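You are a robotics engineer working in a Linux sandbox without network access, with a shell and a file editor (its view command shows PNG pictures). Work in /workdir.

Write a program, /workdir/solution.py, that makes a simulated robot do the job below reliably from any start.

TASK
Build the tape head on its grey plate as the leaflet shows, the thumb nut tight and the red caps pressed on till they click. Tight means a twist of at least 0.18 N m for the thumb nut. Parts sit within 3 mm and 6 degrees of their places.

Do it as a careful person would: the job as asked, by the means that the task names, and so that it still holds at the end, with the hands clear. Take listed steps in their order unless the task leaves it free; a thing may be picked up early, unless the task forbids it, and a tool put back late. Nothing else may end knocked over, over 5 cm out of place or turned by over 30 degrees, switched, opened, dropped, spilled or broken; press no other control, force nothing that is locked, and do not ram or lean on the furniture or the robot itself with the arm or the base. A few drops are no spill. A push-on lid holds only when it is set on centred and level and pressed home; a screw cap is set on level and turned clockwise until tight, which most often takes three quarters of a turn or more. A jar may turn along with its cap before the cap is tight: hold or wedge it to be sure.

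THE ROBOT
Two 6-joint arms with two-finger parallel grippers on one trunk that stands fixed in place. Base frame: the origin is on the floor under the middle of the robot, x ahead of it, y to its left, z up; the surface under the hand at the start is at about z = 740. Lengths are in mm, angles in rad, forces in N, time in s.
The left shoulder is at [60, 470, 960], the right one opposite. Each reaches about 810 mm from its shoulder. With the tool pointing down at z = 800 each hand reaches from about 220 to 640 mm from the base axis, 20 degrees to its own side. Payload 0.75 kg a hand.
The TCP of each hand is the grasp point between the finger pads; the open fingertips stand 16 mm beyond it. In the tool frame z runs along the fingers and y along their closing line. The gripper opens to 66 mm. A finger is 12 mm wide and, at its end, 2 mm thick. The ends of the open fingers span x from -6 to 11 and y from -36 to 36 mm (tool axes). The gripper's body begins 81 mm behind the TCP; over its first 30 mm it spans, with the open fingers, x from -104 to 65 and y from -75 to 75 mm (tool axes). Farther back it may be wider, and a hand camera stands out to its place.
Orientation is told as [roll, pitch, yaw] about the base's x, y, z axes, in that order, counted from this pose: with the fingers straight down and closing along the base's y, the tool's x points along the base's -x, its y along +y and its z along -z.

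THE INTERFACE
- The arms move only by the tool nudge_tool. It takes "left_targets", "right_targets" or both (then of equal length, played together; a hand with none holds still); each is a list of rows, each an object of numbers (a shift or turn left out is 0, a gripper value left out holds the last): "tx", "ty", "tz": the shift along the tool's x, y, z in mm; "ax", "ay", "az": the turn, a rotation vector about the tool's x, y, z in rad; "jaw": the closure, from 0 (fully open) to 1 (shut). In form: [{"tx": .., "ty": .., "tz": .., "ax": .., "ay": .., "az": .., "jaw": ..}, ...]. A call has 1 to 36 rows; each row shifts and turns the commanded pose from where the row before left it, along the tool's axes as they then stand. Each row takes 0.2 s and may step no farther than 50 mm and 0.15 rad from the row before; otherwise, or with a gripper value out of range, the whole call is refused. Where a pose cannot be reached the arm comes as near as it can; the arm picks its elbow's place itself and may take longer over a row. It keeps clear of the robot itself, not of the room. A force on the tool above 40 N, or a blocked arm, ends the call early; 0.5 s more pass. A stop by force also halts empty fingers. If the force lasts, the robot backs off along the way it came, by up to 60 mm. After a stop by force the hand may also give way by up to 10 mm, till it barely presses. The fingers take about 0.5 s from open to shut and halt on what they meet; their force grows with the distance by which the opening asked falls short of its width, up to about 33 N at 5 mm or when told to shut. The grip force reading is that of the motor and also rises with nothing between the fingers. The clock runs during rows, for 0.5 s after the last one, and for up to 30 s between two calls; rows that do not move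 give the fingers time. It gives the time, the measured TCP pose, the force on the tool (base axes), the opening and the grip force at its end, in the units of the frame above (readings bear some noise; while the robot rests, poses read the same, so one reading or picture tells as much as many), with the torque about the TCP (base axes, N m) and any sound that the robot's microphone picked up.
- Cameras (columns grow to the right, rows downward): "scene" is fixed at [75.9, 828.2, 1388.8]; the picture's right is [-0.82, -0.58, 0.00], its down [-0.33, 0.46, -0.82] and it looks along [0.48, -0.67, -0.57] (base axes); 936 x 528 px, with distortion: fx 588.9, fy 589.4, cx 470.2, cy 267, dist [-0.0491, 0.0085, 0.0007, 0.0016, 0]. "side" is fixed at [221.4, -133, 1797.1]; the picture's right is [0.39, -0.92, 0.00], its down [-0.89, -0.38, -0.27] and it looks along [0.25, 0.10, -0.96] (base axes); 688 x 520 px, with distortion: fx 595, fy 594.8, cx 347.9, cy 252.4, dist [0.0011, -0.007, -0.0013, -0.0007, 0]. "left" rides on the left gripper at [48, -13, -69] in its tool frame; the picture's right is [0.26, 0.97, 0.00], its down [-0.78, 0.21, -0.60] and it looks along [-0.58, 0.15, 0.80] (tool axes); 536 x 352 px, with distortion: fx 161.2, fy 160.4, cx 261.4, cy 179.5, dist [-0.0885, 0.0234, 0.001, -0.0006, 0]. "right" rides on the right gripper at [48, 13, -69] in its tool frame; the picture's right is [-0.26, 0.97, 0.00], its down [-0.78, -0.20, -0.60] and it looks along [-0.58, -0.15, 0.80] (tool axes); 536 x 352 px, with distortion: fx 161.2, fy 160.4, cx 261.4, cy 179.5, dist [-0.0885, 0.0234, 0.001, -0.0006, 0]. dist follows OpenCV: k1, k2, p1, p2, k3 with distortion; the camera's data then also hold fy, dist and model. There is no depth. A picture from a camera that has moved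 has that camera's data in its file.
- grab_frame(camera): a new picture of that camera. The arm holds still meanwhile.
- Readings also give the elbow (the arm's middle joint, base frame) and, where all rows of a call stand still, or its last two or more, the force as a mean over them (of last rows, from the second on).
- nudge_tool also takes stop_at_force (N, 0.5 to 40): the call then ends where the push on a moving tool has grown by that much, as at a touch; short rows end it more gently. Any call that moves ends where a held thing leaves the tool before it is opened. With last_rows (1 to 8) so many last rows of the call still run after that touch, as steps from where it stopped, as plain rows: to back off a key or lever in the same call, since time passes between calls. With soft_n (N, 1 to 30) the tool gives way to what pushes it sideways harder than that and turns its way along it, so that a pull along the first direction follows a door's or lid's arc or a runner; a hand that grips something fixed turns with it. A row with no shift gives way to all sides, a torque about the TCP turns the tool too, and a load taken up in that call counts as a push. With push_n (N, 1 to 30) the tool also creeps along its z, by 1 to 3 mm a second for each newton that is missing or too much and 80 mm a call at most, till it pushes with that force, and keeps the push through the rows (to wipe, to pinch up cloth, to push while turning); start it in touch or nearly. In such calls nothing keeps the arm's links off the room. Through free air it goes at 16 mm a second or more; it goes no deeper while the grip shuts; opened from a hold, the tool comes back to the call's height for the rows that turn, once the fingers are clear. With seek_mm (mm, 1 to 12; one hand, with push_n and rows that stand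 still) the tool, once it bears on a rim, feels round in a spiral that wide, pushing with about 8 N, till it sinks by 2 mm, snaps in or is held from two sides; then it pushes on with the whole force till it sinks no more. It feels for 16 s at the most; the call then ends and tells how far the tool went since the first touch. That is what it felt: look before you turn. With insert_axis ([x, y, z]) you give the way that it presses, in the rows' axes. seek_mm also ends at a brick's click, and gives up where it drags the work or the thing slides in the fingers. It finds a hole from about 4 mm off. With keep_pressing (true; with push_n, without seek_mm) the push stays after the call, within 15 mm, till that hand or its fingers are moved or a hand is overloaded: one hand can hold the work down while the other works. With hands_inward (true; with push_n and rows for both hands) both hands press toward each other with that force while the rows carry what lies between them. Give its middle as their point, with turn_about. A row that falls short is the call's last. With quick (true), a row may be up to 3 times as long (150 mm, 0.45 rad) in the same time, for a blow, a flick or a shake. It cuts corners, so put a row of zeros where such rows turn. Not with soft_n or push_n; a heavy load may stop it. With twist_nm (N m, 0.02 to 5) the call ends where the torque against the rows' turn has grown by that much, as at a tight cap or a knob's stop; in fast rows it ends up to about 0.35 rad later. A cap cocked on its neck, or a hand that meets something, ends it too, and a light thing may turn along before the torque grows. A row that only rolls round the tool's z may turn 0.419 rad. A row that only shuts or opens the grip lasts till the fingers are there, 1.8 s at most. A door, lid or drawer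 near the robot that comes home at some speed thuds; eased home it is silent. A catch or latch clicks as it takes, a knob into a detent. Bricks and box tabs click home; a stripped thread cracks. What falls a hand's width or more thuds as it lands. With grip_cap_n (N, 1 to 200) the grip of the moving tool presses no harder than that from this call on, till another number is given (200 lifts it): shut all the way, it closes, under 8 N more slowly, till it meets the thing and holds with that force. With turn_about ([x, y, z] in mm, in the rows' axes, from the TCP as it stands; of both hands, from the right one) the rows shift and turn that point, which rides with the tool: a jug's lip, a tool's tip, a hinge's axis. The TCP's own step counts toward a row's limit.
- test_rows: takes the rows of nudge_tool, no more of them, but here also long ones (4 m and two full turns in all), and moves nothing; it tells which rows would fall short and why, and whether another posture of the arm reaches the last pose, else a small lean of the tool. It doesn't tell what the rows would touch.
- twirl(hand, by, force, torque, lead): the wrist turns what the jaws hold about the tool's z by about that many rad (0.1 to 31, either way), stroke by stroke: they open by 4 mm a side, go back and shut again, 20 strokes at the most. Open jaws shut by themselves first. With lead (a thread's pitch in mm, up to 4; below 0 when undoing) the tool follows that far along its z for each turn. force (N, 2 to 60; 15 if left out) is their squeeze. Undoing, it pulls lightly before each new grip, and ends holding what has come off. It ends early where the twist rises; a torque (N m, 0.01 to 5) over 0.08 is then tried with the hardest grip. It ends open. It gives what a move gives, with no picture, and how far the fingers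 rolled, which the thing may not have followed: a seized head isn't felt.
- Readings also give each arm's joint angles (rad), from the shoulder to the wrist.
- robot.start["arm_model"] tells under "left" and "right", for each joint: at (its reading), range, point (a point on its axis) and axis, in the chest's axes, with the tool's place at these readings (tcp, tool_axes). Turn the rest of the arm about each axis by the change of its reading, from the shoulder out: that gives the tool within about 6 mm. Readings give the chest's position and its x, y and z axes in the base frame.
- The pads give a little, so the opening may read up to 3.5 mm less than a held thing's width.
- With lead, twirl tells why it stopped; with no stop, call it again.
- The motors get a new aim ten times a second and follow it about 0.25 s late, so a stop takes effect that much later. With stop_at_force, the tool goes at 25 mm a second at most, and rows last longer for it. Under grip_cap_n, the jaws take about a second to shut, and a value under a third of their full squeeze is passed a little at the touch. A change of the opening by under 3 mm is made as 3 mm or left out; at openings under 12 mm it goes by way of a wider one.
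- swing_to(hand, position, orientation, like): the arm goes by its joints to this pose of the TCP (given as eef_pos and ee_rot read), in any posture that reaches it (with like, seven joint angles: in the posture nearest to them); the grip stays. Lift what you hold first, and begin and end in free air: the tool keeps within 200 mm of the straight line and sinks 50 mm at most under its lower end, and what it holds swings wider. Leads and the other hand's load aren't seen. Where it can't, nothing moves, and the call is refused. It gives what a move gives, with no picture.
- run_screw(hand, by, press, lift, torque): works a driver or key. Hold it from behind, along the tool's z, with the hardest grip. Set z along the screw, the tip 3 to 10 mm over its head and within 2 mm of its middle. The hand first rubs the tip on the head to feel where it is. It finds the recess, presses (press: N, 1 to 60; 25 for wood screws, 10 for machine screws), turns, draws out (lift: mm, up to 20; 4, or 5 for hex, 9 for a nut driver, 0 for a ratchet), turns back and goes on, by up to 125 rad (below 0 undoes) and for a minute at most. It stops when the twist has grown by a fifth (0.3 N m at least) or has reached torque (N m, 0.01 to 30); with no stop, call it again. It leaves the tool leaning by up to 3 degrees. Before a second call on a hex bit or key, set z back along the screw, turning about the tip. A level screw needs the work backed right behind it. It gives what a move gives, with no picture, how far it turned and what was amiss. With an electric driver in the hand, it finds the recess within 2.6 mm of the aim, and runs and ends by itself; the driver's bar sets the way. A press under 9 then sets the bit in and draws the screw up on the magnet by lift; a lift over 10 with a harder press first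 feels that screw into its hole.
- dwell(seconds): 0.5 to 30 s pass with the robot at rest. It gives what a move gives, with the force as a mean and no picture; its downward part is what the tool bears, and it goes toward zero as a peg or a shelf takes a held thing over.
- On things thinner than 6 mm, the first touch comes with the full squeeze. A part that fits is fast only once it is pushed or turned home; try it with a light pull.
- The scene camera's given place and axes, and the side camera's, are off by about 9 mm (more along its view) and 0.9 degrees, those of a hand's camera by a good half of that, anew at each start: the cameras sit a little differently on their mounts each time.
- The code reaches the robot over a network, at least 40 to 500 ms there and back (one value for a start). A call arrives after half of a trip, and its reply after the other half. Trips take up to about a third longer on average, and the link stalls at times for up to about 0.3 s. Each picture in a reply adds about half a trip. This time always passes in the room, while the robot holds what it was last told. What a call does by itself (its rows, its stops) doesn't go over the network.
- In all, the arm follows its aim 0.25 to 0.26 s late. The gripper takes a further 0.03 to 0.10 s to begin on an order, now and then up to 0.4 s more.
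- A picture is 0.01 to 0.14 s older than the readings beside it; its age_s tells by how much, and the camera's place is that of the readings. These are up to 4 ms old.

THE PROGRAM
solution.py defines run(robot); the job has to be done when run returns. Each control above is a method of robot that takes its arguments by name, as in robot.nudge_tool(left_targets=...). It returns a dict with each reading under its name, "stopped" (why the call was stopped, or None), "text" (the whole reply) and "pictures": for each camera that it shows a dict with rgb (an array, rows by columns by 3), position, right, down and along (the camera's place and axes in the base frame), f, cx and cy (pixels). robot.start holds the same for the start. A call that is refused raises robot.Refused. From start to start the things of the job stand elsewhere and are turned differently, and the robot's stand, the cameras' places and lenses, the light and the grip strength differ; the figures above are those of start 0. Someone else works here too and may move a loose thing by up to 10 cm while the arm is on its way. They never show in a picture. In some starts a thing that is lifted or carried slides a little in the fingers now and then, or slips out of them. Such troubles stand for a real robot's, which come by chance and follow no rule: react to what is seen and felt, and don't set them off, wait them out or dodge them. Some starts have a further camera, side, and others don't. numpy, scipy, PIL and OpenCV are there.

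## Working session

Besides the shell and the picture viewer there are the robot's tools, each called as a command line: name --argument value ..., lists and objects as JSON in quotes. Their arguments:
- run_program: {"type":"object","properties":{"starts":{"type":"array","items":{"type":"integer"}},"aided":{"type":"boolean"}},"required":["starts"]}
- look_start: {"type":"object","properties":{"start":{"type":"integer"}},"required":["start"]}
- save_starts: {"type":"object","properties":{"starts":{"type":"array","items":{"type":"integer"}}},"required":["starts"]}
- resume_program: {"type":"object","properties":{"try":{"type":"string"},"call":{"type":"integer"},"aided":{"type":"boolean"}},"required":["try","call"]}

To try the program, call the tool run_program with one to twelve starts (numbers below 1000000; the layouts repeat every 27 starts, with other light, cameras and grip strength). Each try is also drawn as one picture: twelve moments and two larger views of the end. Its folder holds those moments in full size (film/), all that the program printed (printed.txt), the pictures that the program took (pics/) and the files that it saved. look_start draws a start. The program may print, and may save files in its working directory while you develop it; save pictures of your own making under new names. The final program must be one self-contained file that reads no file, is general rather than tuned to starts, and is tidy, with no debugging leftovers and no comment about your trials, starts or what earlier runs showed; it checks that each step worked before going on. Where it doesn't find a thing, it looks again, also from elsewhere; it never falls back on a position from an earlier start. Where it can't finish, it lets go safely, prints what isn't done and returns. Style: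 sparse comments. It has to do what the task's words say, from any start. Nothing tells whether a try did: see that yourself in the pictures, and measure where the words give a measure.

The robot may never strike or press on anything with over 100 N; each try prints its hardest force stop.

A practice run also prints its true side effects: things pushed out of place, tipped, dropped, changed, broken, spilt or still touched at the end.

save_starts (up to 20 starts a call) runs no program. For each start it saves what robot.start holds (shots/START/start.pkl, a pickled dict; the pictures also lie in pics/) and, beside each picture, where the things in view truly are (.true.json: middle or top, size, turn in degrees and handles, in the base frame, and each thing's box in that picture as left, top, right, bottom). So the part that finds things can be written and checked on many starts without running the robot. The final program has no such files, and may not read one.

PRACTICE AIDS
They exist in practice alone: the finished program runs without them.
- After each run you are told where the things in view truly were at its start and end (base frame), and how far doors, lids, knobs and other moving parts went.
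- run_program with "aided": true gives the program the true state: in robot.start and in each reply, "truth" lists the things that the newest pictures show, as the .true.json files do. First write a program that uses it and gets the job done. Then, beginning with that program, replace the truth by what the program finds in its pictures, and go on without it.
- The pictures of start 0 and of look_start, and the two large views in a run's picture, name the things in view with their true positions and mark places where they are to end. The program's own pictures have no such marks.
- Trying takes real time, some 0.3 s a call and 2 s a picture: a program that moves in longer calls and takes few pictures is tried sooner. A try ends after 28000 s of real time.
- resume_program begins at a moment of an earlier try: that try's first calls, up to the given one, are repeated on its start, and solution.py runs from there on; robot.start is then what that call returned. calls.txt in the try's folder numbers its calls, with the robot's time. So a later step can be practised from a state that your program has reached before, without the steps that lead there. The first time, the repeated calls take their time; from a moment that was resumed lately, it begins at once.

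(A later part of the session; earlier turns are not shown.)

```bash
                 'dark': ~bench & (saturation < 0.5) & (value < 0.85),
                 'grey': ~bench & (saturation < 0.33) & (value > 0.45),
                 'pale': ~bench & (saturation < 0.33) & (value > 0.7),
                 'finger': ~bench & (value < 0.6)}
        self.tints = {name: cv2.GaussianBlur(mask.astype(np.float32), (0, 0), 0.7) for name, mask in masks.items()}

    def pixels(self, points):
        fx, fy, cx, cy, k1, k2, p1, p2 = self.lens
        depth = np.maximum(points[..., Z], 1e-3)
        x, y = np.clip(points[..., X] / depth, -5, 5), np.clip(points[..., Y] / depth, -5, 5)
        r2 = x * x + y * y
        k = 1 + k1 * r2 + k2 * r2 * r2
        return np.stack([fx * (x * k + 2 * p1 * x * y + p2 * (r2 + 2 * x * x)) + cx,
                         fy * (y * k + p1 * (r2 + 2 * y * y) + 2 * p2 * x * y) + cy], -1)

    def shows(self, pixels):
        u, v = pixels[..., 0], pixels[..., 1]
        return (u > 5) & (u < self.columns - 6) & (v > 5) & (v < self.rows - 6)

    @staticmethod
    def sample(image, pixels, method=cv2.INTER_LINEAR):
        return cv2.remap(image, pixels.astype(np.float32), None, method, borderMode=cv2.BORDER_REPLICATE)

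    def across(self, image, pixels, normals, reach):
        """Profiles of the image across an edge, from inside to outside in half pixels."""
        steps = np.arange(-int(2 * reach), int(2 * reach) + 1) / 2
        middle = pixels[:, None] + steps[:, None] * normals[:, None]
        beside = (normals[:, ::-1] * (1, -1))[:, None]
        return steps, sum(self.sample(image, middle + k * beside, cv2.INTER_CUBIC) for k in (-1, 0, 1)) / 3


def peak(steps, strength, reach):
    """The place and height of the best peak within reach in each profile."""
    window = np.exp(-0.5 * (steps / reach[:, None]) ** 2) * (np.abs(steps) <= reach[:, None])
    rows, best = np.arange(len(strength)), np.clip(np.argmax(strength * window, 1), 1, len(steps) - 2)
    a, b, c = (strength[rows, best + k] for k in (-1, 0, 1))
    between = np.clip(0.5 * (a - c) / np.minimum(a - 2 * b + c, -1e-6), -1, 1)
    return steps[best] + between / 2, np.where((b >= a) & (b >= c), b, 0)


class Track:
    """The edges of one body in one view, and how they pull on its pose before the camera."""

    def __init__(self, view, body, slope):
        self.view, self.body, self.slope = view, body, slope
        self.count, self.match, self.first_reach = 0, 0.0, None

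    def select(self, pose, blinds):
        """Picks the edge points in sight; blinds are (pose, solids, margin) of what may hide them."""
        solids, eye = self.body.kind.solids, inv(pose)[:3, 3]
        edges = [np.broadcast_arrays(*edge) for solid in solids for edge in solid.outline(eye)]
        points, tangents, outward = (np.vstack(part) for part in zip(*edges))
        seen = carry(pose, points)
        keep = np.nonzero(self.view.shows(self.view.pixels(seen)) & (seen[:, Z] > 20))[0]
        for solid in solids:
            keep = keep[~solid.hides(points[keep], eye, -0.15)]
        for other, hiders, margin in blinds:
            back = inv(other)
            for solid in hiders:
                keep = keep[~solid.hides(carry(back, seen[keep]), back[:3, 3], margin)]
        self.points, self.tangents, self.outward = points[keep], tangents[keep], outward[keep]
        beyond = self.points + 0.8 * self.outward
        self.rim = ~np.any([solid.hides(2 * beyond - eye, eye, -0.15) for solid in solids], 0)
        self.count = len(keep)

    def project(self, pose):
        seen = carry(pose, self.points)
        pixels = self.view.pixels(seen)
        rates = np.stack([self.view.pixels(seen + step) - pixels for step in np.eye(3) * 0.01], 2) * 100
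        along, out = (np.einsum('nij,nj->ni', rates, v @ pose[:3, :3].T) for v in (self.tangents, self.outward))
        normals = along[:, ::-1] * (1, -1) / (norm(along)[:, None] + 1e-9)
        normals *= np.where(np.sum(normals * out, 1) < 0, -1, 1)[:, None]
        pull = np.einsum('nij,ni->nj', rates, normals)
        return pixels, normals, np.hstack([pull, np.cross(seen, pull) / 1000]), np.minimum(norm(along), 1.2)

    def measure(self, pose, doubt, narrowing):
        """Normal equations for a change of pose. Far edges are sought by tint, near ones by contrast."""
        view, tint = self.view, self.body.kind.tint
        pixels, normals, rows, spacing = self.project(pose)
        spread = np.sqrt(np.maximum(np.sum(rows @ doubt * rows, 1), 0))
        reach = np.clip(np.minimum(2.5 * spread + 1.5, 24) * narrowing, 1.5, 24)
        steps, mask = view.across(view.tints[tint], pixels, normals, reach.max() + 2.5)
        miss, height = peak(steps, -np.gradient(mask, axis=1), reach)
        trust = (self.rim & (height > 0.07)) * 1.0
        near = np.nonzero(reach < 3)[0]
        if len(near):
            steps, colours = view.across(view.rgb, pixels[near], normals[near], 5)
            slope = 2 * np.gradient(colours, axis=1)
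            on_bench, green = peak(steps, slope @ ((0, 1, -1) if tint == 'blue' else (-1, 1, 0)), reach[near])
            anywhere, contrast = peak(steps, norm(slope), reach[near])
            outside = view.sample(view.tints['bench'], (pixels[near] + (on_bench[:, None] + 2) * normals[near])[None])[0]
            clear = self.rim[near] & (outside > 0.5) & (green > 10)
            miss[near] = np.where(clear, on_bench, anywhere)
            trust[near] = np.where(clear, 1, 0.6 * (contrast > 12))
        scale = np.maximum(0.35, reach / 4)
        weight = trust * spacing / 4 / (scale ** 2 + miss ** 2)
        self.pixels, self.good = pixels, (trust > 0) & (np.abs(miss) < 0.8)
        inside = view.sample(view.tints[tint], (pixels - 1.5 * normals)[None])[0] > 0.4
        self.size = spacing[self.rim].sum()
        self.match = np.sum((self.good & inside)[self.rim] * spacing[self.rim]) / max(self.size, 1e-6)
        return rows.T @ (weight[:, None] * rows), rows.T @ (weight * miss)

E
cat > d_world.py <<'E'

# ---------------------------------------------------------------- where things are

STANDING = np.array([1, 1, 0.02, 0.05, 0.05, 0.05])


class Body:
    """A thing that stands on the bench, or rides on a parent: the plate or an arm."""

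    def __init__(self, kind, slots, parent=None):
        self.kind, self.slots, self.parent, self.base = kind, slots, parent, np.eye(4)
        self.sightings = 0

    def pose_at(self, state):
        pose = self.base @ change(state[self.slots])
        return self.parent.pose_at(state) @ pose if self.parent else pose

    def all_slots(self):
        return np.r_[self.slots, self.parent.slots] if self.parent else self.slots


class World:
    """One Kalman filter over the errors of both arms and the poses of all bodies."""

    def __init__(self):
        self.state, self.cover, self.bodies = np.zeros(0), np.zeros((0, 0)), []

    def new_slots(self, sigmas):
        slots = len(self.state) + np.arange(len(sigmas))
        self.state, self.cover = np.pad(self.state, (0, len(sigmas))), np.pad(self.cover, (0, len(sigmas)))
        self.loosen(slots, sigmas)
        return slots

    def loosen(self, slots, sigmas, keep=1.0):
        self.state[slots] *= keep
        self.cover[slots] *= keep
        self.cover[:, slots] *= keep
        self.cover[slots, slots] += np.square(sigmas)

    def pose(self, thing):
        return thing.pose_at(self.state)

    def put(self, body, pose, sigmas, parent=None):
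        body.parent, body.base = parent, inv(self.pose(parent)) @ pose if parent else pose
        self.loosen(body.slots, sigmas, keep=0.0)

    def add(self, kind, pose, sigmas):
        body = Body(kind, self.new_slots(np.zeros(6)))
        self.put(body, pose, sigmas)
        self.bodies.append(body)
        return body

    def blinds(self, arm, state, body=None):
        """What stands before or near a body as the camera sees it, in the camera's frame."""
        back = inv(arm.camera_at(state))
        out = [(back @ arm.pose_at(state), arm.wedges + arm.loops, 0.8)]
        aim = (back @ body.pose_at(state))[:3, 3] if body else None
        for other in self.bodies:
            pose = back @ other.pose_at(state)
            if body:
                spans = sum((b.kind.radius + b.kind.height) / norm(c) for b, c in ((body, aim), (other, pose[:3, 3])))
                if other is body or norm(aim / norm(aim) - pose[:3, 3] / norm(pose[:3, 3])) > spans:
                    continue
            out.append((pose, other.kind.solids, 0.8 if other.parent is arm else 0.4))
        return out

    def fit(self, view, arm, bodies, cover=None):
        """The state, its covariance and the tracks that the view would give; nothing is kept."""
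        cover = self.cover if cover is None else cover
        state, known = self.state.copy(), np.linalg.inv(cover)
        camera = arm.camera_at(state)
        own = slopes(arm.camera_at, state, arm.slots, camera)
        tracks = [Track(view, body, slopes(body.pose_at, state, body.all_slots(), camera) - own) for body in bodies]
        for step, narrowing in enumerate((1, 0.75, 0.55, 0.4, 0.28, 0.2, 0.13, 0.09, 0.06, 0.06)):
            back, weight, pull = inv(arm.camera_at(state)), known.copy(), known @ (self.state - state)
            for track in tracks:
                pose = back @ track.body.pose_at(state)
                if step == 0 or norm(pose[:3, 3] - track.chosen_at) > 3:
                    track.select(pose, self.blinds(arm, state, track.body) if track.body is not arm.jaws else [])
                    track.chosen_at = pose[:3, 3]
                if track.count >= 6:
                    a, b = track.measure(pose, track.slope @ cover @ track.slope.T, narrowing)
                    weight += track.slope.T @ a @ track.slope
                    pull += track.slope.T @ b
            state = state + np.linalg.solve(weight, pull)
        cover = np.linalg.inv(weight)
        return state, (cover + cover.T) / 2, {track.body: track for track in tracks if track.count >= 6}

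    def learn(self, view, arm, bodies):
        """Takes in a view, leaving out the bodies that don't match it, and returns the tracks."""
        state, cover, tracks = self.fit(view, arm, bodies)
        matching = [body for body, track in tracks.items() if track.match > 0.3]
        if any(track.good.sum() > 3 for body, track in tracks.items() if body not in matching):
            state, cover, again = self.fit(view, arm, matching)
            tracks.update(again)
        self.state, self.cover = state, cover
        return tracks

E
cat > e_arm.py <<'E'

# ---------------------------------------------------------------- the arms

UPPER_ARM, FOREARM, WRIST = 305.86, 300.03, 199.75
FLANGE = shift(WRIST) @ turn(Y, np.pi / 2)
DOWN = turn(Y, np.pi)
JOINT_LOW = np.array([-3.0, -1.5, 0.2, -2.9, 0.25, -2.9])
JOINT_HIGH = np.array([3.0, 1.38, 2.85, 2.9, 2.12, 2.9])
MOUNTS = {'left': (48, -12.6, -69.1, -543.6, -418.4, 1264.0), 'right': (48, 12.6, -69.1, -448.3, -582.4, 1758.8)}
ROW_KEYS = ('tx', 'ty', 'tz', 'ax', 'ay', 'az')


def forward(q):
    """The tool's pose from the shoulder. q: yaw, lean of the upper arm, elbow, roll, wrist, twist."""
    return (turn(Z, q[0]) @ turn(Y, q[1] - np.pi / 2) @ shift(UPPER_ARM) @ turn(Y, q[2]) @ shift(FOREARM)
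            @ turn(X, q[3]) @ turn(Y, q[4]) @ turn(X, q[5]) @ FLANGE)


def backward(pose):
    pose = pose @ inv(FLANGE)
    x, y, z = pose[:3, 3]
    elbow = np.arccos(np.clip((x * x + y * y + z * z - UPPER_ARM ** 2 - FOREARM ** 2) / (2 * UPPER_ARM * FOREARM), -1, 1))
    yaw = np.arctan2(y, x)
    lean = np.arctan2(np.hypot(x, y), z) - np.arctan2(FOREARM * np.sin(elbow), UPPER_ARM + FOREARM * np.cos(elbow))
    rest = inv(turn(Z, yaw) @ turn(Y, lean + elbow - np.pi / 2)) @ pose
    return np.array([yaw, lean, elbow, np.arctan2(rest[1, 0], -rest[2, 0]), np.arccos(np.clip(rest[0, 0], -1, 1)),
                     np.arctan2(rest[0, 1], rest[0, 2])])


def jacobian(q):
    """Shift (mm) and turn (rad) of the tool per rad of each joint, in the base's axes."""
    here = forward(q)
    return slopes(forward, q, range(6), shift(*here[:3, 3])) / np.array([1, 1, 1, 1e3, 1e3, 1e3])[:, None]


def weight_levers(q):
    """Roughly the torque (N m) that the arm's own weight puts on each joint."""
    upper, fore = np.sin(q[1]), np.sin(q[1] + q[2])
    hand = fore * np.cos(q[4]) + np.cos(q[1] + q[2]) * np.cos(q[3]) * np.sin(q[4])
    return np.array([0, 7.5 * upper + 4 * fore + 0.7 * hand, 4 * fore + 0.7 * hand,
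                     -0.7 * fore * np.sin(q[3]) * np.sin(q[4]),
                     0.7 * (fore * np.cos(q[3]) * np.cos(q[4]) + np.cos(q[1] + q[2]) * np.sin(q[4])), 0])


class Linkage:
    """An arm's joint readings, and the errors that lie between them and the true pose of its tool."""

    RESIDUE = np.array([0.5, 0.5, 0.5, 2, 2, 2])

    def __init__(self, world, name):
        self.world, self.name = world, name
        self.side = 1 if name == 'left' else -1
        self.shoulder = shift(60, 470 * self.side, 960 - BENCH)
        self.offsets, self.flex, self.stand, self.tip, self.residue, self.mount = groups = [
            world.new_slots(sigmas) for sigmas in ([30] * 6, [0.01, 3, 3, 15, 15, 0.01], [3, 3, 4, 6, 6, 3],
                                                   [1, 0.5, 1, 4, 4, 4], self.RESIDUE, [5, 5, 5, 6, 6, 6])]
        self.slots = np.concatenate(groups)
        self.jaws = Body(None, world.new_slots(np.full(6, 0.01)), self)
        self.looked_from = None

    def read(self, reply):
        """Blends the joint angles with the tool's pose, as both readings bear noise."""
        angles = np.array(reply[self.name + '_joint angles'])[[0, 1, 3, 4, 5, 6]]
        q = angles * (-self.side, 1, 1, -self.side, 1, -self.side) + (0, 0.1955, -0.1957, 0, -0.0005, 0)
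        told = shift(*reply[self.name + '_eef_pos']) @ shift(z=-BENCH)
        told[:3, :3] = Rotation.from_euler('xyz', reply[self.name + '_ee_rot']).as_matrix() @ DOWN[:3, :3]
        self.told = told = inv(self.shoulder) @ told
        here, noise = forward(q), np.array([0.2, 0.2, 0.2, 1e-3, 1e-3, 1e-3])
        miss = np.r_[told[:3, 3] - here[:3, 3], as_six(told @ inv(here))[3:] / 1000] / noise
        rates = jacobian(q) / noise[:, None]
        self.q = q + np.linalg.solve(rates.T @ rates + np.eye(6) / 5e-4 ** 2, rates.T @ miss)
        self.opening = reply[self.name + '_gripper_width']
        self.wedges, self.loops = fingers(self.opening)
        self.jaws.kind = Kind('fingers', 'finger', self.wedges)

    def bend(self, state, q):
        return (state[self.offsets] + state[self.flex] * weight_levers(q)) / 1000

    def pose_at(self, state, q=None):
        q = self.q if q is None else q
        return (self.shoulder @ change(state[self.stand]) @ forward(q + self.bend(state, q))
                @ change(state[self.tip] + state[self.residue]))

    def camera_at(self, state):
        return self.pose_at(state) @ change(state[self.mount] * (1, 1, 1, 0, 0, 0)) @ change(MOUNTS[self.name]) \
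            @ change(state[self.mount] * (0, 0, 0, 1, 1, 1))

    def joints_for(self, pose):
        state = self.world.state
        q = backward(inv(self.shoulder @ change(state[self.stand])) @ pose @ inv(change(state[self.tip] + state[self.residue])))
        return q - self.bend(state, q - self.bend(state, q))

    def age(self):
        """The part of the error that no model explains holds only near where it was seen."""
        here = forward(self.q)
        moved = as_six(inv(self.looked_from) @ here) if self.looked_from is not None else np.zeros(6)
        keep = 0.85 * np.exp(-norm(moved[:3]) / 150 - norm(moved[3:]) / 700)
        self.world.loosen(self.residue, self.RESIDUE * np.sqrt(1 - keep ** 2), keep)
        self.looked_from = here

E
cd ../dev; cat > lib.py <<'E'
import glob,sys,os
os.environ.setdefault('OPENBLAS_NUM_THREADS','1')
exec(compile(''.join(open(f).read() for f in sorted(glob.glob('/workdir/src/[a-y]_*.py'))),'src','exec'))
import common as C, pickle, time
np.set_printoptions(precision=2,suppress=True,linewidth=190)
NAMES={'brake ring':RING,'reel hub':HUB,'amber tape roll':ROLL,'clamp disc':DISC,'spacer sleeve':SLEEVE,'thumb nut':NUT,'guide roller':GUIDE,'pinch roller':PINCH,'retaining cap':CAP,'felt wiper':WIPER,'tape head plate':PLATE}
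def draw(view,tracks,k=2):
    im=cv2.resize(np.clip(view.rgb,0,255).astype(np.uint8),None,fx=k,fy=k,interpolation=cv2.INTER_CUBIC)
    for t in tracks.values():
        for u,g in zip(t.pixels,t.good): cv2.circle(im,tuple(np.round((u*k+(k-1)/2)*4).astype(int)),2,(255,0,255) if g else (255,255,0),-1,cv2.LINE_AA,2)
    return im[::-1,::-1]
E
cat > t14.py <<'E'
from lib import *
st=int(sys.argv[1]); run=f'006_start{st}'
W=World(); arms={h:Linkage(W,h) for h in ('left','right')}
S0=C.start(st); rng=np.random.default_rng(0); true={}
for h,a in arms.items():
    a.read(S0); t=W.learn(View(S0['pictures'][h]),a,[a.jaws]); print(h,W.state[a.mount],np.sqrt(np.diag(W.cover))[a.mount],t[a.jaws].match)
for t in C.truth(st):
    if t['name'] in NAMES:
        k=NAMES[t['name']]; yaw=np.radians(t['yaw']) if k is WIPER else 0
        b=W.add(k,shift(*(t['centre'][:2]+rng.normal(0,2,2)))@turn(Z,yaw),np.array([6,6,.02,.05,.05,50 if k in(WIPER,PLATE) else .05])); true[b]=np.array(t['centre'][:2])
    elif t['name']=='leaflet' and 0<t['centre'][1]<250:
        b=W.add(LEAFLET,shift(*t['centre'][:2])@turn(Z,np.radians(t['yaw']+90))@shift(-72.5),np.array([6,6,.5,.05,20,30]))
ims=[]
for k,p in enumerate(C.shots(run)):
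    a=arms[p['hand']]; a.read(p['read']); t0=time.time(); v=View(p); a.age(); before=W.pose(a)
    tr=W.learn(v,a,W.bodies); d=as_six(inv(before)@W.pose(a))
    print(k,p['hand'],'%.2fs'%(time.time()-t0),d,' '.join(f'{b.kind.name.split()[-1]}:{t.size:.0f}/{t.match:.2f}' for b,t in tr.items()))
    if k in (0,9,22,40): ims.append(draw(v,tr)[:,140:940])
for b,t in true.items(): print(b.kind.name,W.pose(b)[:2,3]-t)
print([W.state[b.slots] for b in W.bodies if b.kind is LEAFLET])
C.save('a',C.montage(ims,2))
E
python3 t14.py 8
```

```text
left [ 1.88 -1.94 -1.73  0.88 -1.75  7.76] [0.21 0.4  0.35 3.4  4.09 1.8 ] 0.6110044095729106
right [-1.61  2.33  0.05  4.78 -0.14  9.15] [0.21 0.37 0.35 3.53 3.9  1.63] 0.6388887931321849
0 left 0.31s [ 0.7   0.3  -0.15 33.43 10.61  1.79] ring:87/0.88 hub:27/0.78 roll:100/0.85 disc:10/1.00 roller:46/0.85 wiper:16/0.52 nut:18/0.90 plate:178/0.88 leaflet:87/0.67
1 left 0.24s [-0.19 -0.5  -0.2   0.68 -0.34 -0.02] disc:21/0.95 sleeve:5/1.00 roller:36/0.97 wiper:31/0.55 nut:19/1.00 cap:10/0.97 plate:189/0.88 leaflet:87/0.86
2 left 0.35s [ 0.72  0.17 -0.02 -0.01 -0.97  2.3 ] ring:65/0.74 roll:93/0.83 roller:38/0.89 roller:11/0.08 nut:24/1.00 cap:8/0.55 plate:144/0.92 leaflet:72/0.78
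3 left 0.36s [-0.09  0.08 -0.1   1.66 -1.01  1.11] ring:44/0.81 hub:90/0.78 roller:30/0.96 cap:36/0.30 cap:22/0.59 plate:242/0.97 leaflet:25/0.71
4 left 0.21s [ 0.48 -0.12  0.07 -2.13 -2.12 -0.31] ring:32/0.76 hub:42/0.62 roll:51/0.83 roller:57/0.94 plate:141/0.89 leaflet:67/0.65
5 left 0.30s [-0.33 -0.3   0.33  0.52 -0.18  0.65] disc:23/0.85 sleeve:6/0.66 roller:45/0.95 roller:34/0.37 roller:22/0.91 wiper:33/0.49 nut:6/1.00 cap:16/0.70 cap:15/0.75 cap:13/0.77 plate:180/0.92 leaflet:72/0.92
6 left 0.41s [-0.09  0.23 -0.08  0.69 -0.18  1.17] hub:52/0.85 disc:5/0.80 roller:32/0.96 roller:21/0.19 roller:20/0.96 wiper:10/0.23 nut:11/0.96 cap:8/0.74 plate:148/0.95 leaflet:45/0.66
7 left 0.16s [ 0.24 -0.06 -0.21 -0.24  0.87  0.01] hub:46/0.71 roller:32/1.00 plate:90/0.96 leaflet:32/0.90
8 left 0.27s [-0.01 -0.31 -0.01  0.35  0.63 -0.28] disc:25/0.80 sleeve:2/0.88 roller:53/0.32 roller:22/0.96 wiper:35/0.51 nut:31/0.87 cap:26/0.73 cap:7/0.41 plate:188/0.81 leaflet:76/0.87
9 left 0.23s [-0.59  0.19 -0.38 -0.17  0.01  0.74] disc:9/0.78 sleeve:8/0.97 roller:85/0.34 roller:45/0.78 wiper:15/0.38 cap:41/0.57 cap:26/0.68 cap:24/0.59 plate:202/0.89 leaflet:79/0.64
10 left 0.23s [ 0.25 -0.05  0.03  0.71  1.02  0.55] disc:14/0.56 sleeve:9/0.56 roller:70/0.44 roller:54/0.78 wiper:44/0.45 cap:24/0.69 cap:30/0.65 cap:26/0.60 plate:175/0.84 leaflet:73/0.63
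11 left 0.27s [-0.27 -0.21  0.1  -0.25 -0.53 -1.44] disc:19/0.84 sleeve:7/0.80 roller:65/0.36 roller:34/0.93 wiper:38/0.56 nut:22/0.72 cap:34/0.45 cap:23/0.70 cap:6/0.75 plate:172/0.75 leaflet:71/0.62
12 left 0.26s [ 0.02  0.15  0.12  1.37  0.69 -0.31] disc:2/0.67 sleeve:1/1.00 roller:73/0.42 roller:40/0.64 wiper:20/0.58 cap:33/0.79 cap:24/0.73 cap:25/0.74 plate:227/0.77 leaflet:93/0.68
13 left 0.45s [ 0.24  0.42  0.02 -0.89  0.15 -0.13] ring:46/0.86 hub:84/0.71 roll:21/0.92 roller:47/0.96 roller:25/0.17 roller:13/0.58 nut:24/0.96 plate:143/0.81 leaflet:44/0.84
14 left 0.28s [ 0.01 -0.03 -0.07  2.34 -0.6   0.18] ring:12/0.97 hub:103/0.70 roller:48/0.91 roller:19/0.00 nut:26/1.00 plate:97/0.81 leaflet:47/0.82
15 left 0.21s [ 0.13  0.5   0.12 -1.18  0.94 -0.24] ring:41/0.91 hub:80/0.86 roll:59/0.81 disc:6/0.89 roller:30/1.00 wiper:11/0.61 nut:14/0.97 plate:103/0.86 leaflet:53/0.89
16 left 0.17s [ 0.45 -0.   -0.17 -0.23 -0.33 -1.91] disc:10/0.78 sleeve:5/0.97 roller:53/0.97 wiper:25/0.57 cap:5/0.35 plate:156/0.83 leaflet:99/0.90
17 left 0.35s [0.19 0.15 0.11 0.03 0.9  1.6 ] roll:75/0.84 sleeve:2/0.55 roller:66/0.28 nut:15/0.72 cap:21/0.62 cap:15/0.75 cap:20/0.56 plate:171/0.78 leaflet:48/0.58
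18 left 0.25s [-0.18  0.26  0.15  0.25  1.05 -0.18] ring:53/0.80 hub:98/0.91 roll:67/0.82 disc:15/0.91 roller:30/0.98 wiper:31/0.49 plate:142/0.87 leaflet:41/0.98
19 left 0.45s [-0.22 -0.12  0.1  -1.09 -1.19 -1.51] ring:42/0.83 hub:51/0.55 roll:17/0.88 roller:63/0.92 roller:82/0.28 nut:30/0.85 cap:29/0.57 cap:17/0.68 cap:16/0.47 plate:208/0.57 leaflet:21/0.88
20 left 0.27s [ 0.42 -0.16 -0.1  -2.83  0.19 -0.15] ring:71/0.92 hub:54/0.60 roll:79/0.85 plate:73/0.33 leaflet:18/0.06
21 left 0.13s [-0.09  0.28 -0.01  0.63  0.16  0.56] ring:103/0.97 roll:83/0.95 plate:18/0.00
22 left 0.21s [ 0.1   0.07  0.16  0.92 -1.23 -2.82] ring:94/0.80 roll:50/0.64 plate:39/0.06 leaflet:83/0.57
23 left 0.16s [-0.07  0.43  0.18 -0.4   0.92 -1.24] hub:79/0.85 roll:10/0.64 roller:5/1.00 plate:50/0.51 leaflet:58/0.92
24 left 0.14s [ 0.07 -0.13  0.38  0.12  0.11 -0.94] hub:95/0.90 roll:6/0.66 plate:65/0.54 leaflet:47/0.79
25 left 0.43s [ 0.81  0.04  0.07 -1.6  -1.84  1.2 ] ring:46/0.80 hub:105/0.49 roll:22/0.96 roller:60/0.83 roller:19/0.28 nut:20/0.46 cap:14/0.31 cap:5/0.00 cap:11/0.49 plate:68/0.42 leaflet:63/0.72
26 left 0.13s [ 0.3   0.1   0.02 -0.57  0.23  0.12] ring:21/0.78 roll:113/0.94 plate:10/0.00 leaflet:32/0.91
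27 left 0.11s [ 0.14 -0.04  0.05 -0.27 -0.09 -0.51] roll:116/0.92 leaflet:30/0.93
28 left 0.11s [-0.23 -0.24 -0.34 -0.02  0.44  0.01] roll:141/0.76
29 left 0.23s [ 0.19  0.16 -0.35 -0.93 -1.04 -0.1 ] ring:36/0.93 hub:81/0.79 roll:65/0.90 plate:49/0.23
30 left 0.23s [ 0.02  0.12  0.1  -0.91 -0.23  0.36] ring:18/0.93 hub:82/0.73 roll:65/0.94 plate:49/0.29
31 left 0.16s [-0.01  0.06 -0.13 -0.31 -0.43 -0.05] hub:81/0.78 roll:41/0.87 plate:53/0.31
32 left 0.17s [ 0.13  0.04 -0.08  0.42 -0.42 -0.04] ring:15/0.90 hub:82/0.85 roll:28/0.79 plate:66/0.43 leaflet:8/1.00
33 left 0.17s [ 0.13  0.2   0.09 -0.41  0.   -0.25] ring:24/0.98 hub:81/0.72 roll:15/0.82 plate:76/0.48 leaflet:14/1.00
34 left 0.15s [ 0.02  0.08 -0.15  0.24 -0.37 -0.49] ring:32/0.98 hub:81/0.80 plate:83/0.49 leaflet:20/1.00
35 left 0.26s [ 0.1  -0.16  0.03 -0.15 -0.26  0.62] ring:35/0.96 hub:81/0.78 roll:65/0.92 plate:49/0.27
36 right 0.35s [  0.02  -0.14   1.05 -25.99   6.48 -31.13] disc:123/0.94 wiper:113/0.52 plate:14/0.17 leaflet:14/0.86
37 right 0.18s [ 1.25 -3.8  -2.58  4.69 -2.26  6.87] disc:126/0.82 wiper:110/0.31 leaflet:14/0.42
38 right 0.19s [ 0.22  0.82 -0.26 -2.47 -2.05 -0.01] disc:36/0.85 sleeve:34/0.84 roller:49/0.32 wiper:63/0.61 cap:47/0.62 cap:38/0.74 cap:40/0.66 plate:38/0.34 leaflet:12/0.96
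39 right 0.27s [ 0.09  0.37 -0.29  0.55 -0.7   0.42] disc:60/0.64 sleeve:28/0.96 wiper:67/0.42 cap:46/0.64 plate:45/0.02 leaflet:26/0.85
40 right 0.21s [-1.11 -0.61 -1.54 -0.01 -8.31 -2.39] ring:24/0.78 hub:34/0.76 roll:31/0.77 roller:68/0.90 plate:149/0.62 leaflet:71/0.56
41 right 0.19s [ 0.11 -0.4   0.17 -1.23 -1.19 -0.33] ring:22/0.64 hub:34/0.79 roll:30/0.64 roller:75/0.86 plate:149/0.48 leaflet:34/0.57
42 right 0.22s [-0.26  0.24  0.04 -1.01 -2.77 -0.97] roll:18/0.65 disc:37/0.60 sleeve:17/0.96 roller:76/0.68 cap:30/0.59 cap:29/0.53 cap:38/0.78 plate:185/0.58 leaflet:39/0.76
43 right 0.24s [ 0.04 -0.37  0.33 -0.37 -0.29  0.3 ] roll:2/0.88 disc:84/0.73 sleeve:18/0.90 roller:10/0.94 roller:101/0.37 wiper:45/0.45 nut:24/0.75 cap:21/0.77 cap:30/0.66 cap:49/0.74 plate:132/0.44 leaflet:68/0.52
44 right 0.20s [-0.74  0.43  0.35 -1.58 -1.07  0.5 ] disc:25/0.60 sleeve:10/0.92 roller:25/0.35 roller:58/0.96 wiper:44/0.46 cap:21/0.60 cap:26/0.61 plate:94/0.50 leaflet:18/0.79
45 right 0.37s [ 0.09 -0.04  0.46 -0.43 -1.31 -0.77] disc:15/0.76 sleeve:8/0.88 roller:19/0.00 roller:75/0.70 wiper:35/0.45 nut:7/0.87 cap:18/0.56 cap:24/0.66 plate:33/0.46 leaflet:37/0.71
46 right 0.24s [ 0.28 -0.17 -0.05 -0.28  0.42  0.81] disc:107/0.97 sleeve:30/0.64 wiper:75/0.74 cap:22/0.42 plate:46/0.05 leaflet:8/0.43
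47 right 0.24s [-0.26 -0.42 -0.31 -1.45 -0.02  2.31] disc:111/0.66 wiper:106/0.37 plate:49/0.44 leaflet:51/0.09
48 right 0.48s [ 0.19  0.33 -0.23  0.16 -0.47 -1.36] ring:23/0.73 hub:14/0.66 roll:24/0.81 roller:23/0.87 roller:95/0.49 wiper:41/0.12 nut:39/0.80 cap:37/0.81 cap:39/0.73 cap:12/0.40 plate:164/0.66 leaflet:33/0.38
49 right 0.43s [ 0.29 -0.08 -0.06  0.14  0.22 -0.46] ring:17/0.56 roll:14/0.76 roller:46/0.21 nut:34/0.90 cap:43/0.49 cap:41/0.50 plate:198/0.45 leaflet:80/0.30
50 right 0.26s [ 0.27 -0.08  0.03  0.75 -0.43 -0.89] roll:18/0.47 disc:51/0.63 sleeve:24/0.92 roller:79/0.80 wiper:56/0.35 nut:35/0.91 cap:37/0.71 cap:37/0.67 cap:48/0.56 plate:208/0.65 leaflet:37/0.53
51 right 0.23s [ 0.01  0.29  0.02  0.95 -1.98  0.24] roll:4/0.67 disc:27/0.37 roller:26/0.78 roller:47/0.79 wiper:75/0.42 nut:33/0.89 cap:49/0.47 cap:45/0.57 plate:188/0.45 leaflet:72/0.31
52 right 0.20s [ 0.01 -0.25 -0.03 -1.25 -0.93  0.82] disc:64/0.77 sleeve:30/1.00 roller:65/0.71 nut:34/0.87 cap:39/0.64 cap:37/0.79 cap:43/0.58 plate:100/0.50 leaflet:28/0.01
53 right 0.42s [ 0.36  0.51 -0.18  0.24  0.62  2.3 ] hub:8/0.14 disc:74/0.62 sleeve:24/0.64 roller:25/0.77 roller:13/0.64 wiper:53/0.48 cap:47/0.19 cap:47/0.68 plate:123/0.32 leaflet:84/0.17
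54 right 0.35s [-0.13  0.09  0.3  -1.16 -0.12 -0.11] disc:10/0.87 sleeve:17/0.96 roller:47/0.38 roller:13/0.82 wiper:55/0.57 nut:7/1.00 cap:28/0.67 cap:36/0.68 plate:41/0.53 leaflet:25/0.22
55 right 0.38s [ 0.04 -0.27  0.32  0.45  0.15  1.44] disc:35/0.70 sleeve:15/1.00 roller:27/0.75 roller:99/0.30 wiper:49/0.47 nut:22/0.79 cap:25/0.73 cap:49/0.55 plate:34/0.17 leaflet:34/0.26
56 right 0.26s [ 0.03  0.44 -0.49  0.65 -0.4  -1.05] ring:20/0.84 roll:21/0.86 disc:14/0.39 roller:51/0.77 wiper:75/0.53 nut:39/0.90 cap:32/0.82 cap:33/0.94 plate:149/0.75 leaflet:73/0.41
57 right 0.27s [-0.09 -0.38 -0.05 -0.41 -1.3   0.74] hub:6/1.00 roll:17/0.80 disc:25/0.61 roller:41/0.92 wiper:75/0.48 nut:32/0.85 cap:41/0.67 cap:39/0.83 plate:176/0.67 leaflet:79/0.35
58 right 0.24s [-0.07  0.16  0.21  0.02 -0.49 -0.52] ring:6/0.55 hub:31/0.67 roll:20/0.75 roller:47/0.86 plate:255/0.80 leaflet:68/0.40
59 right 0.31s [ 0.28  0.22 -0.07 -0.95  0.73  0.5 ] hub:19/0.93 roll:21/0.85 disc:43/0.77 sleeve:19/0.98 roller:31/0.98 roller:89/0.40 wiper:52/0.55 nut:35/0.91 cap:30/0.86 cap:28/0.88 cap:11/0.34 plate:136/0.66 leaflet:60/0.67
60 right 0.36s [-0.07 -0.14  0.17 -0.01  0.    0.78] hub:88/0.67 roller:67/0.86 wiper:70/0.30 plate:165/0.71 leaflet:79/0.25
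61 right 0.47s [ 0.08  0.16 -0.38 -0.72 -0.48 -1.27] ring:18/0.95 hub:32/0.56 roll:22/0.73 roller:25/0.97 nut:33/0.90 cap:32/0.74 plate:153/0.83 leaflet:54/0.20
62 right 0.43s [ 0.08 -0.1  -0.14 -0.22  0.34  0.32] ring:18/0.89 hub:31/0.54 roll:22/0.69 roller:25/0.92 nut:33/0.82 cap:32/0.84 plate:153/0.82 leaflet:54/0.22
63 right 0.24s [-0.05  0.09 -0.1  -0.72 -0.28 -0.08] ring:18/0.93 hub:29/0.54 roll:19/0.74 roller:25/0.93 nut:34/0.85 cap:32/0.79 plate:149/0.83 leaflet:40/0.01
64 right 0.36s [ 0.02 -0.08 -0.04  0.17 -0.08 -0.08] ring:18/0.98 hub:18/0.57 roll:8/0.63 roller:18/0.92 nut:33/0.82 cap:32/0.71 plate:136/0.82 leaflet:41/0.06
65 right 0.19s [ 0.13  0.02 -0.02  0.08  0.45  0.2 ] ring:18/0.99 hub:10/0.70 roller:14/0.91 nut:33/0.93 cap:32/0.73 plate:133/0.77 leaflet:41/0.02
66 right 0.30s [ 0.02  0.11  0.04 -0.49  0.15  0.04] ring:9/0.95 roller:17/0.87 nut:33/0.95 cap:32/0.72 plate:131/0.78 leaflet:42/0.07
67 right 0.29s [-0.02  0.07 -0.09 -0.27 -0.09 -0.01] roller:25/0.92 nut:33/0.97 cap:32/0.83 plate:121/0.78 leaflet:43/0.04
68 right 0.47s [ 0.08 -0.01 -0.08 -0.34 -0.26 -0.06] ring:18/0.98 hub:31/0.56 roll:23/0.75 roller:25/0.95 nut:33/0.85 cap:32/0.73 plate:150/0.74 leaflet:53/0.21
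brake ring [-0.71  0.33]
reel hub [-1.22  0.96]
tape roll [-1.27  0.04]
clamp disc [-0.62  0.41]
spacer sleeve [-0.74  0.48]
guide roller [-0.62 -0.1 ]
pinch roller [-0.43  0.08]
guide roller [-1.12  0.24]
felt wiper [-1.45  0.51]
thumb nut [-0.61  0.44]
red cap [-0.89  0.09]
red cap [-0.9   0.47]
red cap [-0.51  0.34]
plate [-0.84  0.48]
[array([-2.05,  1.41,  1.58,  0.  , 29.01, -1.57])]
```

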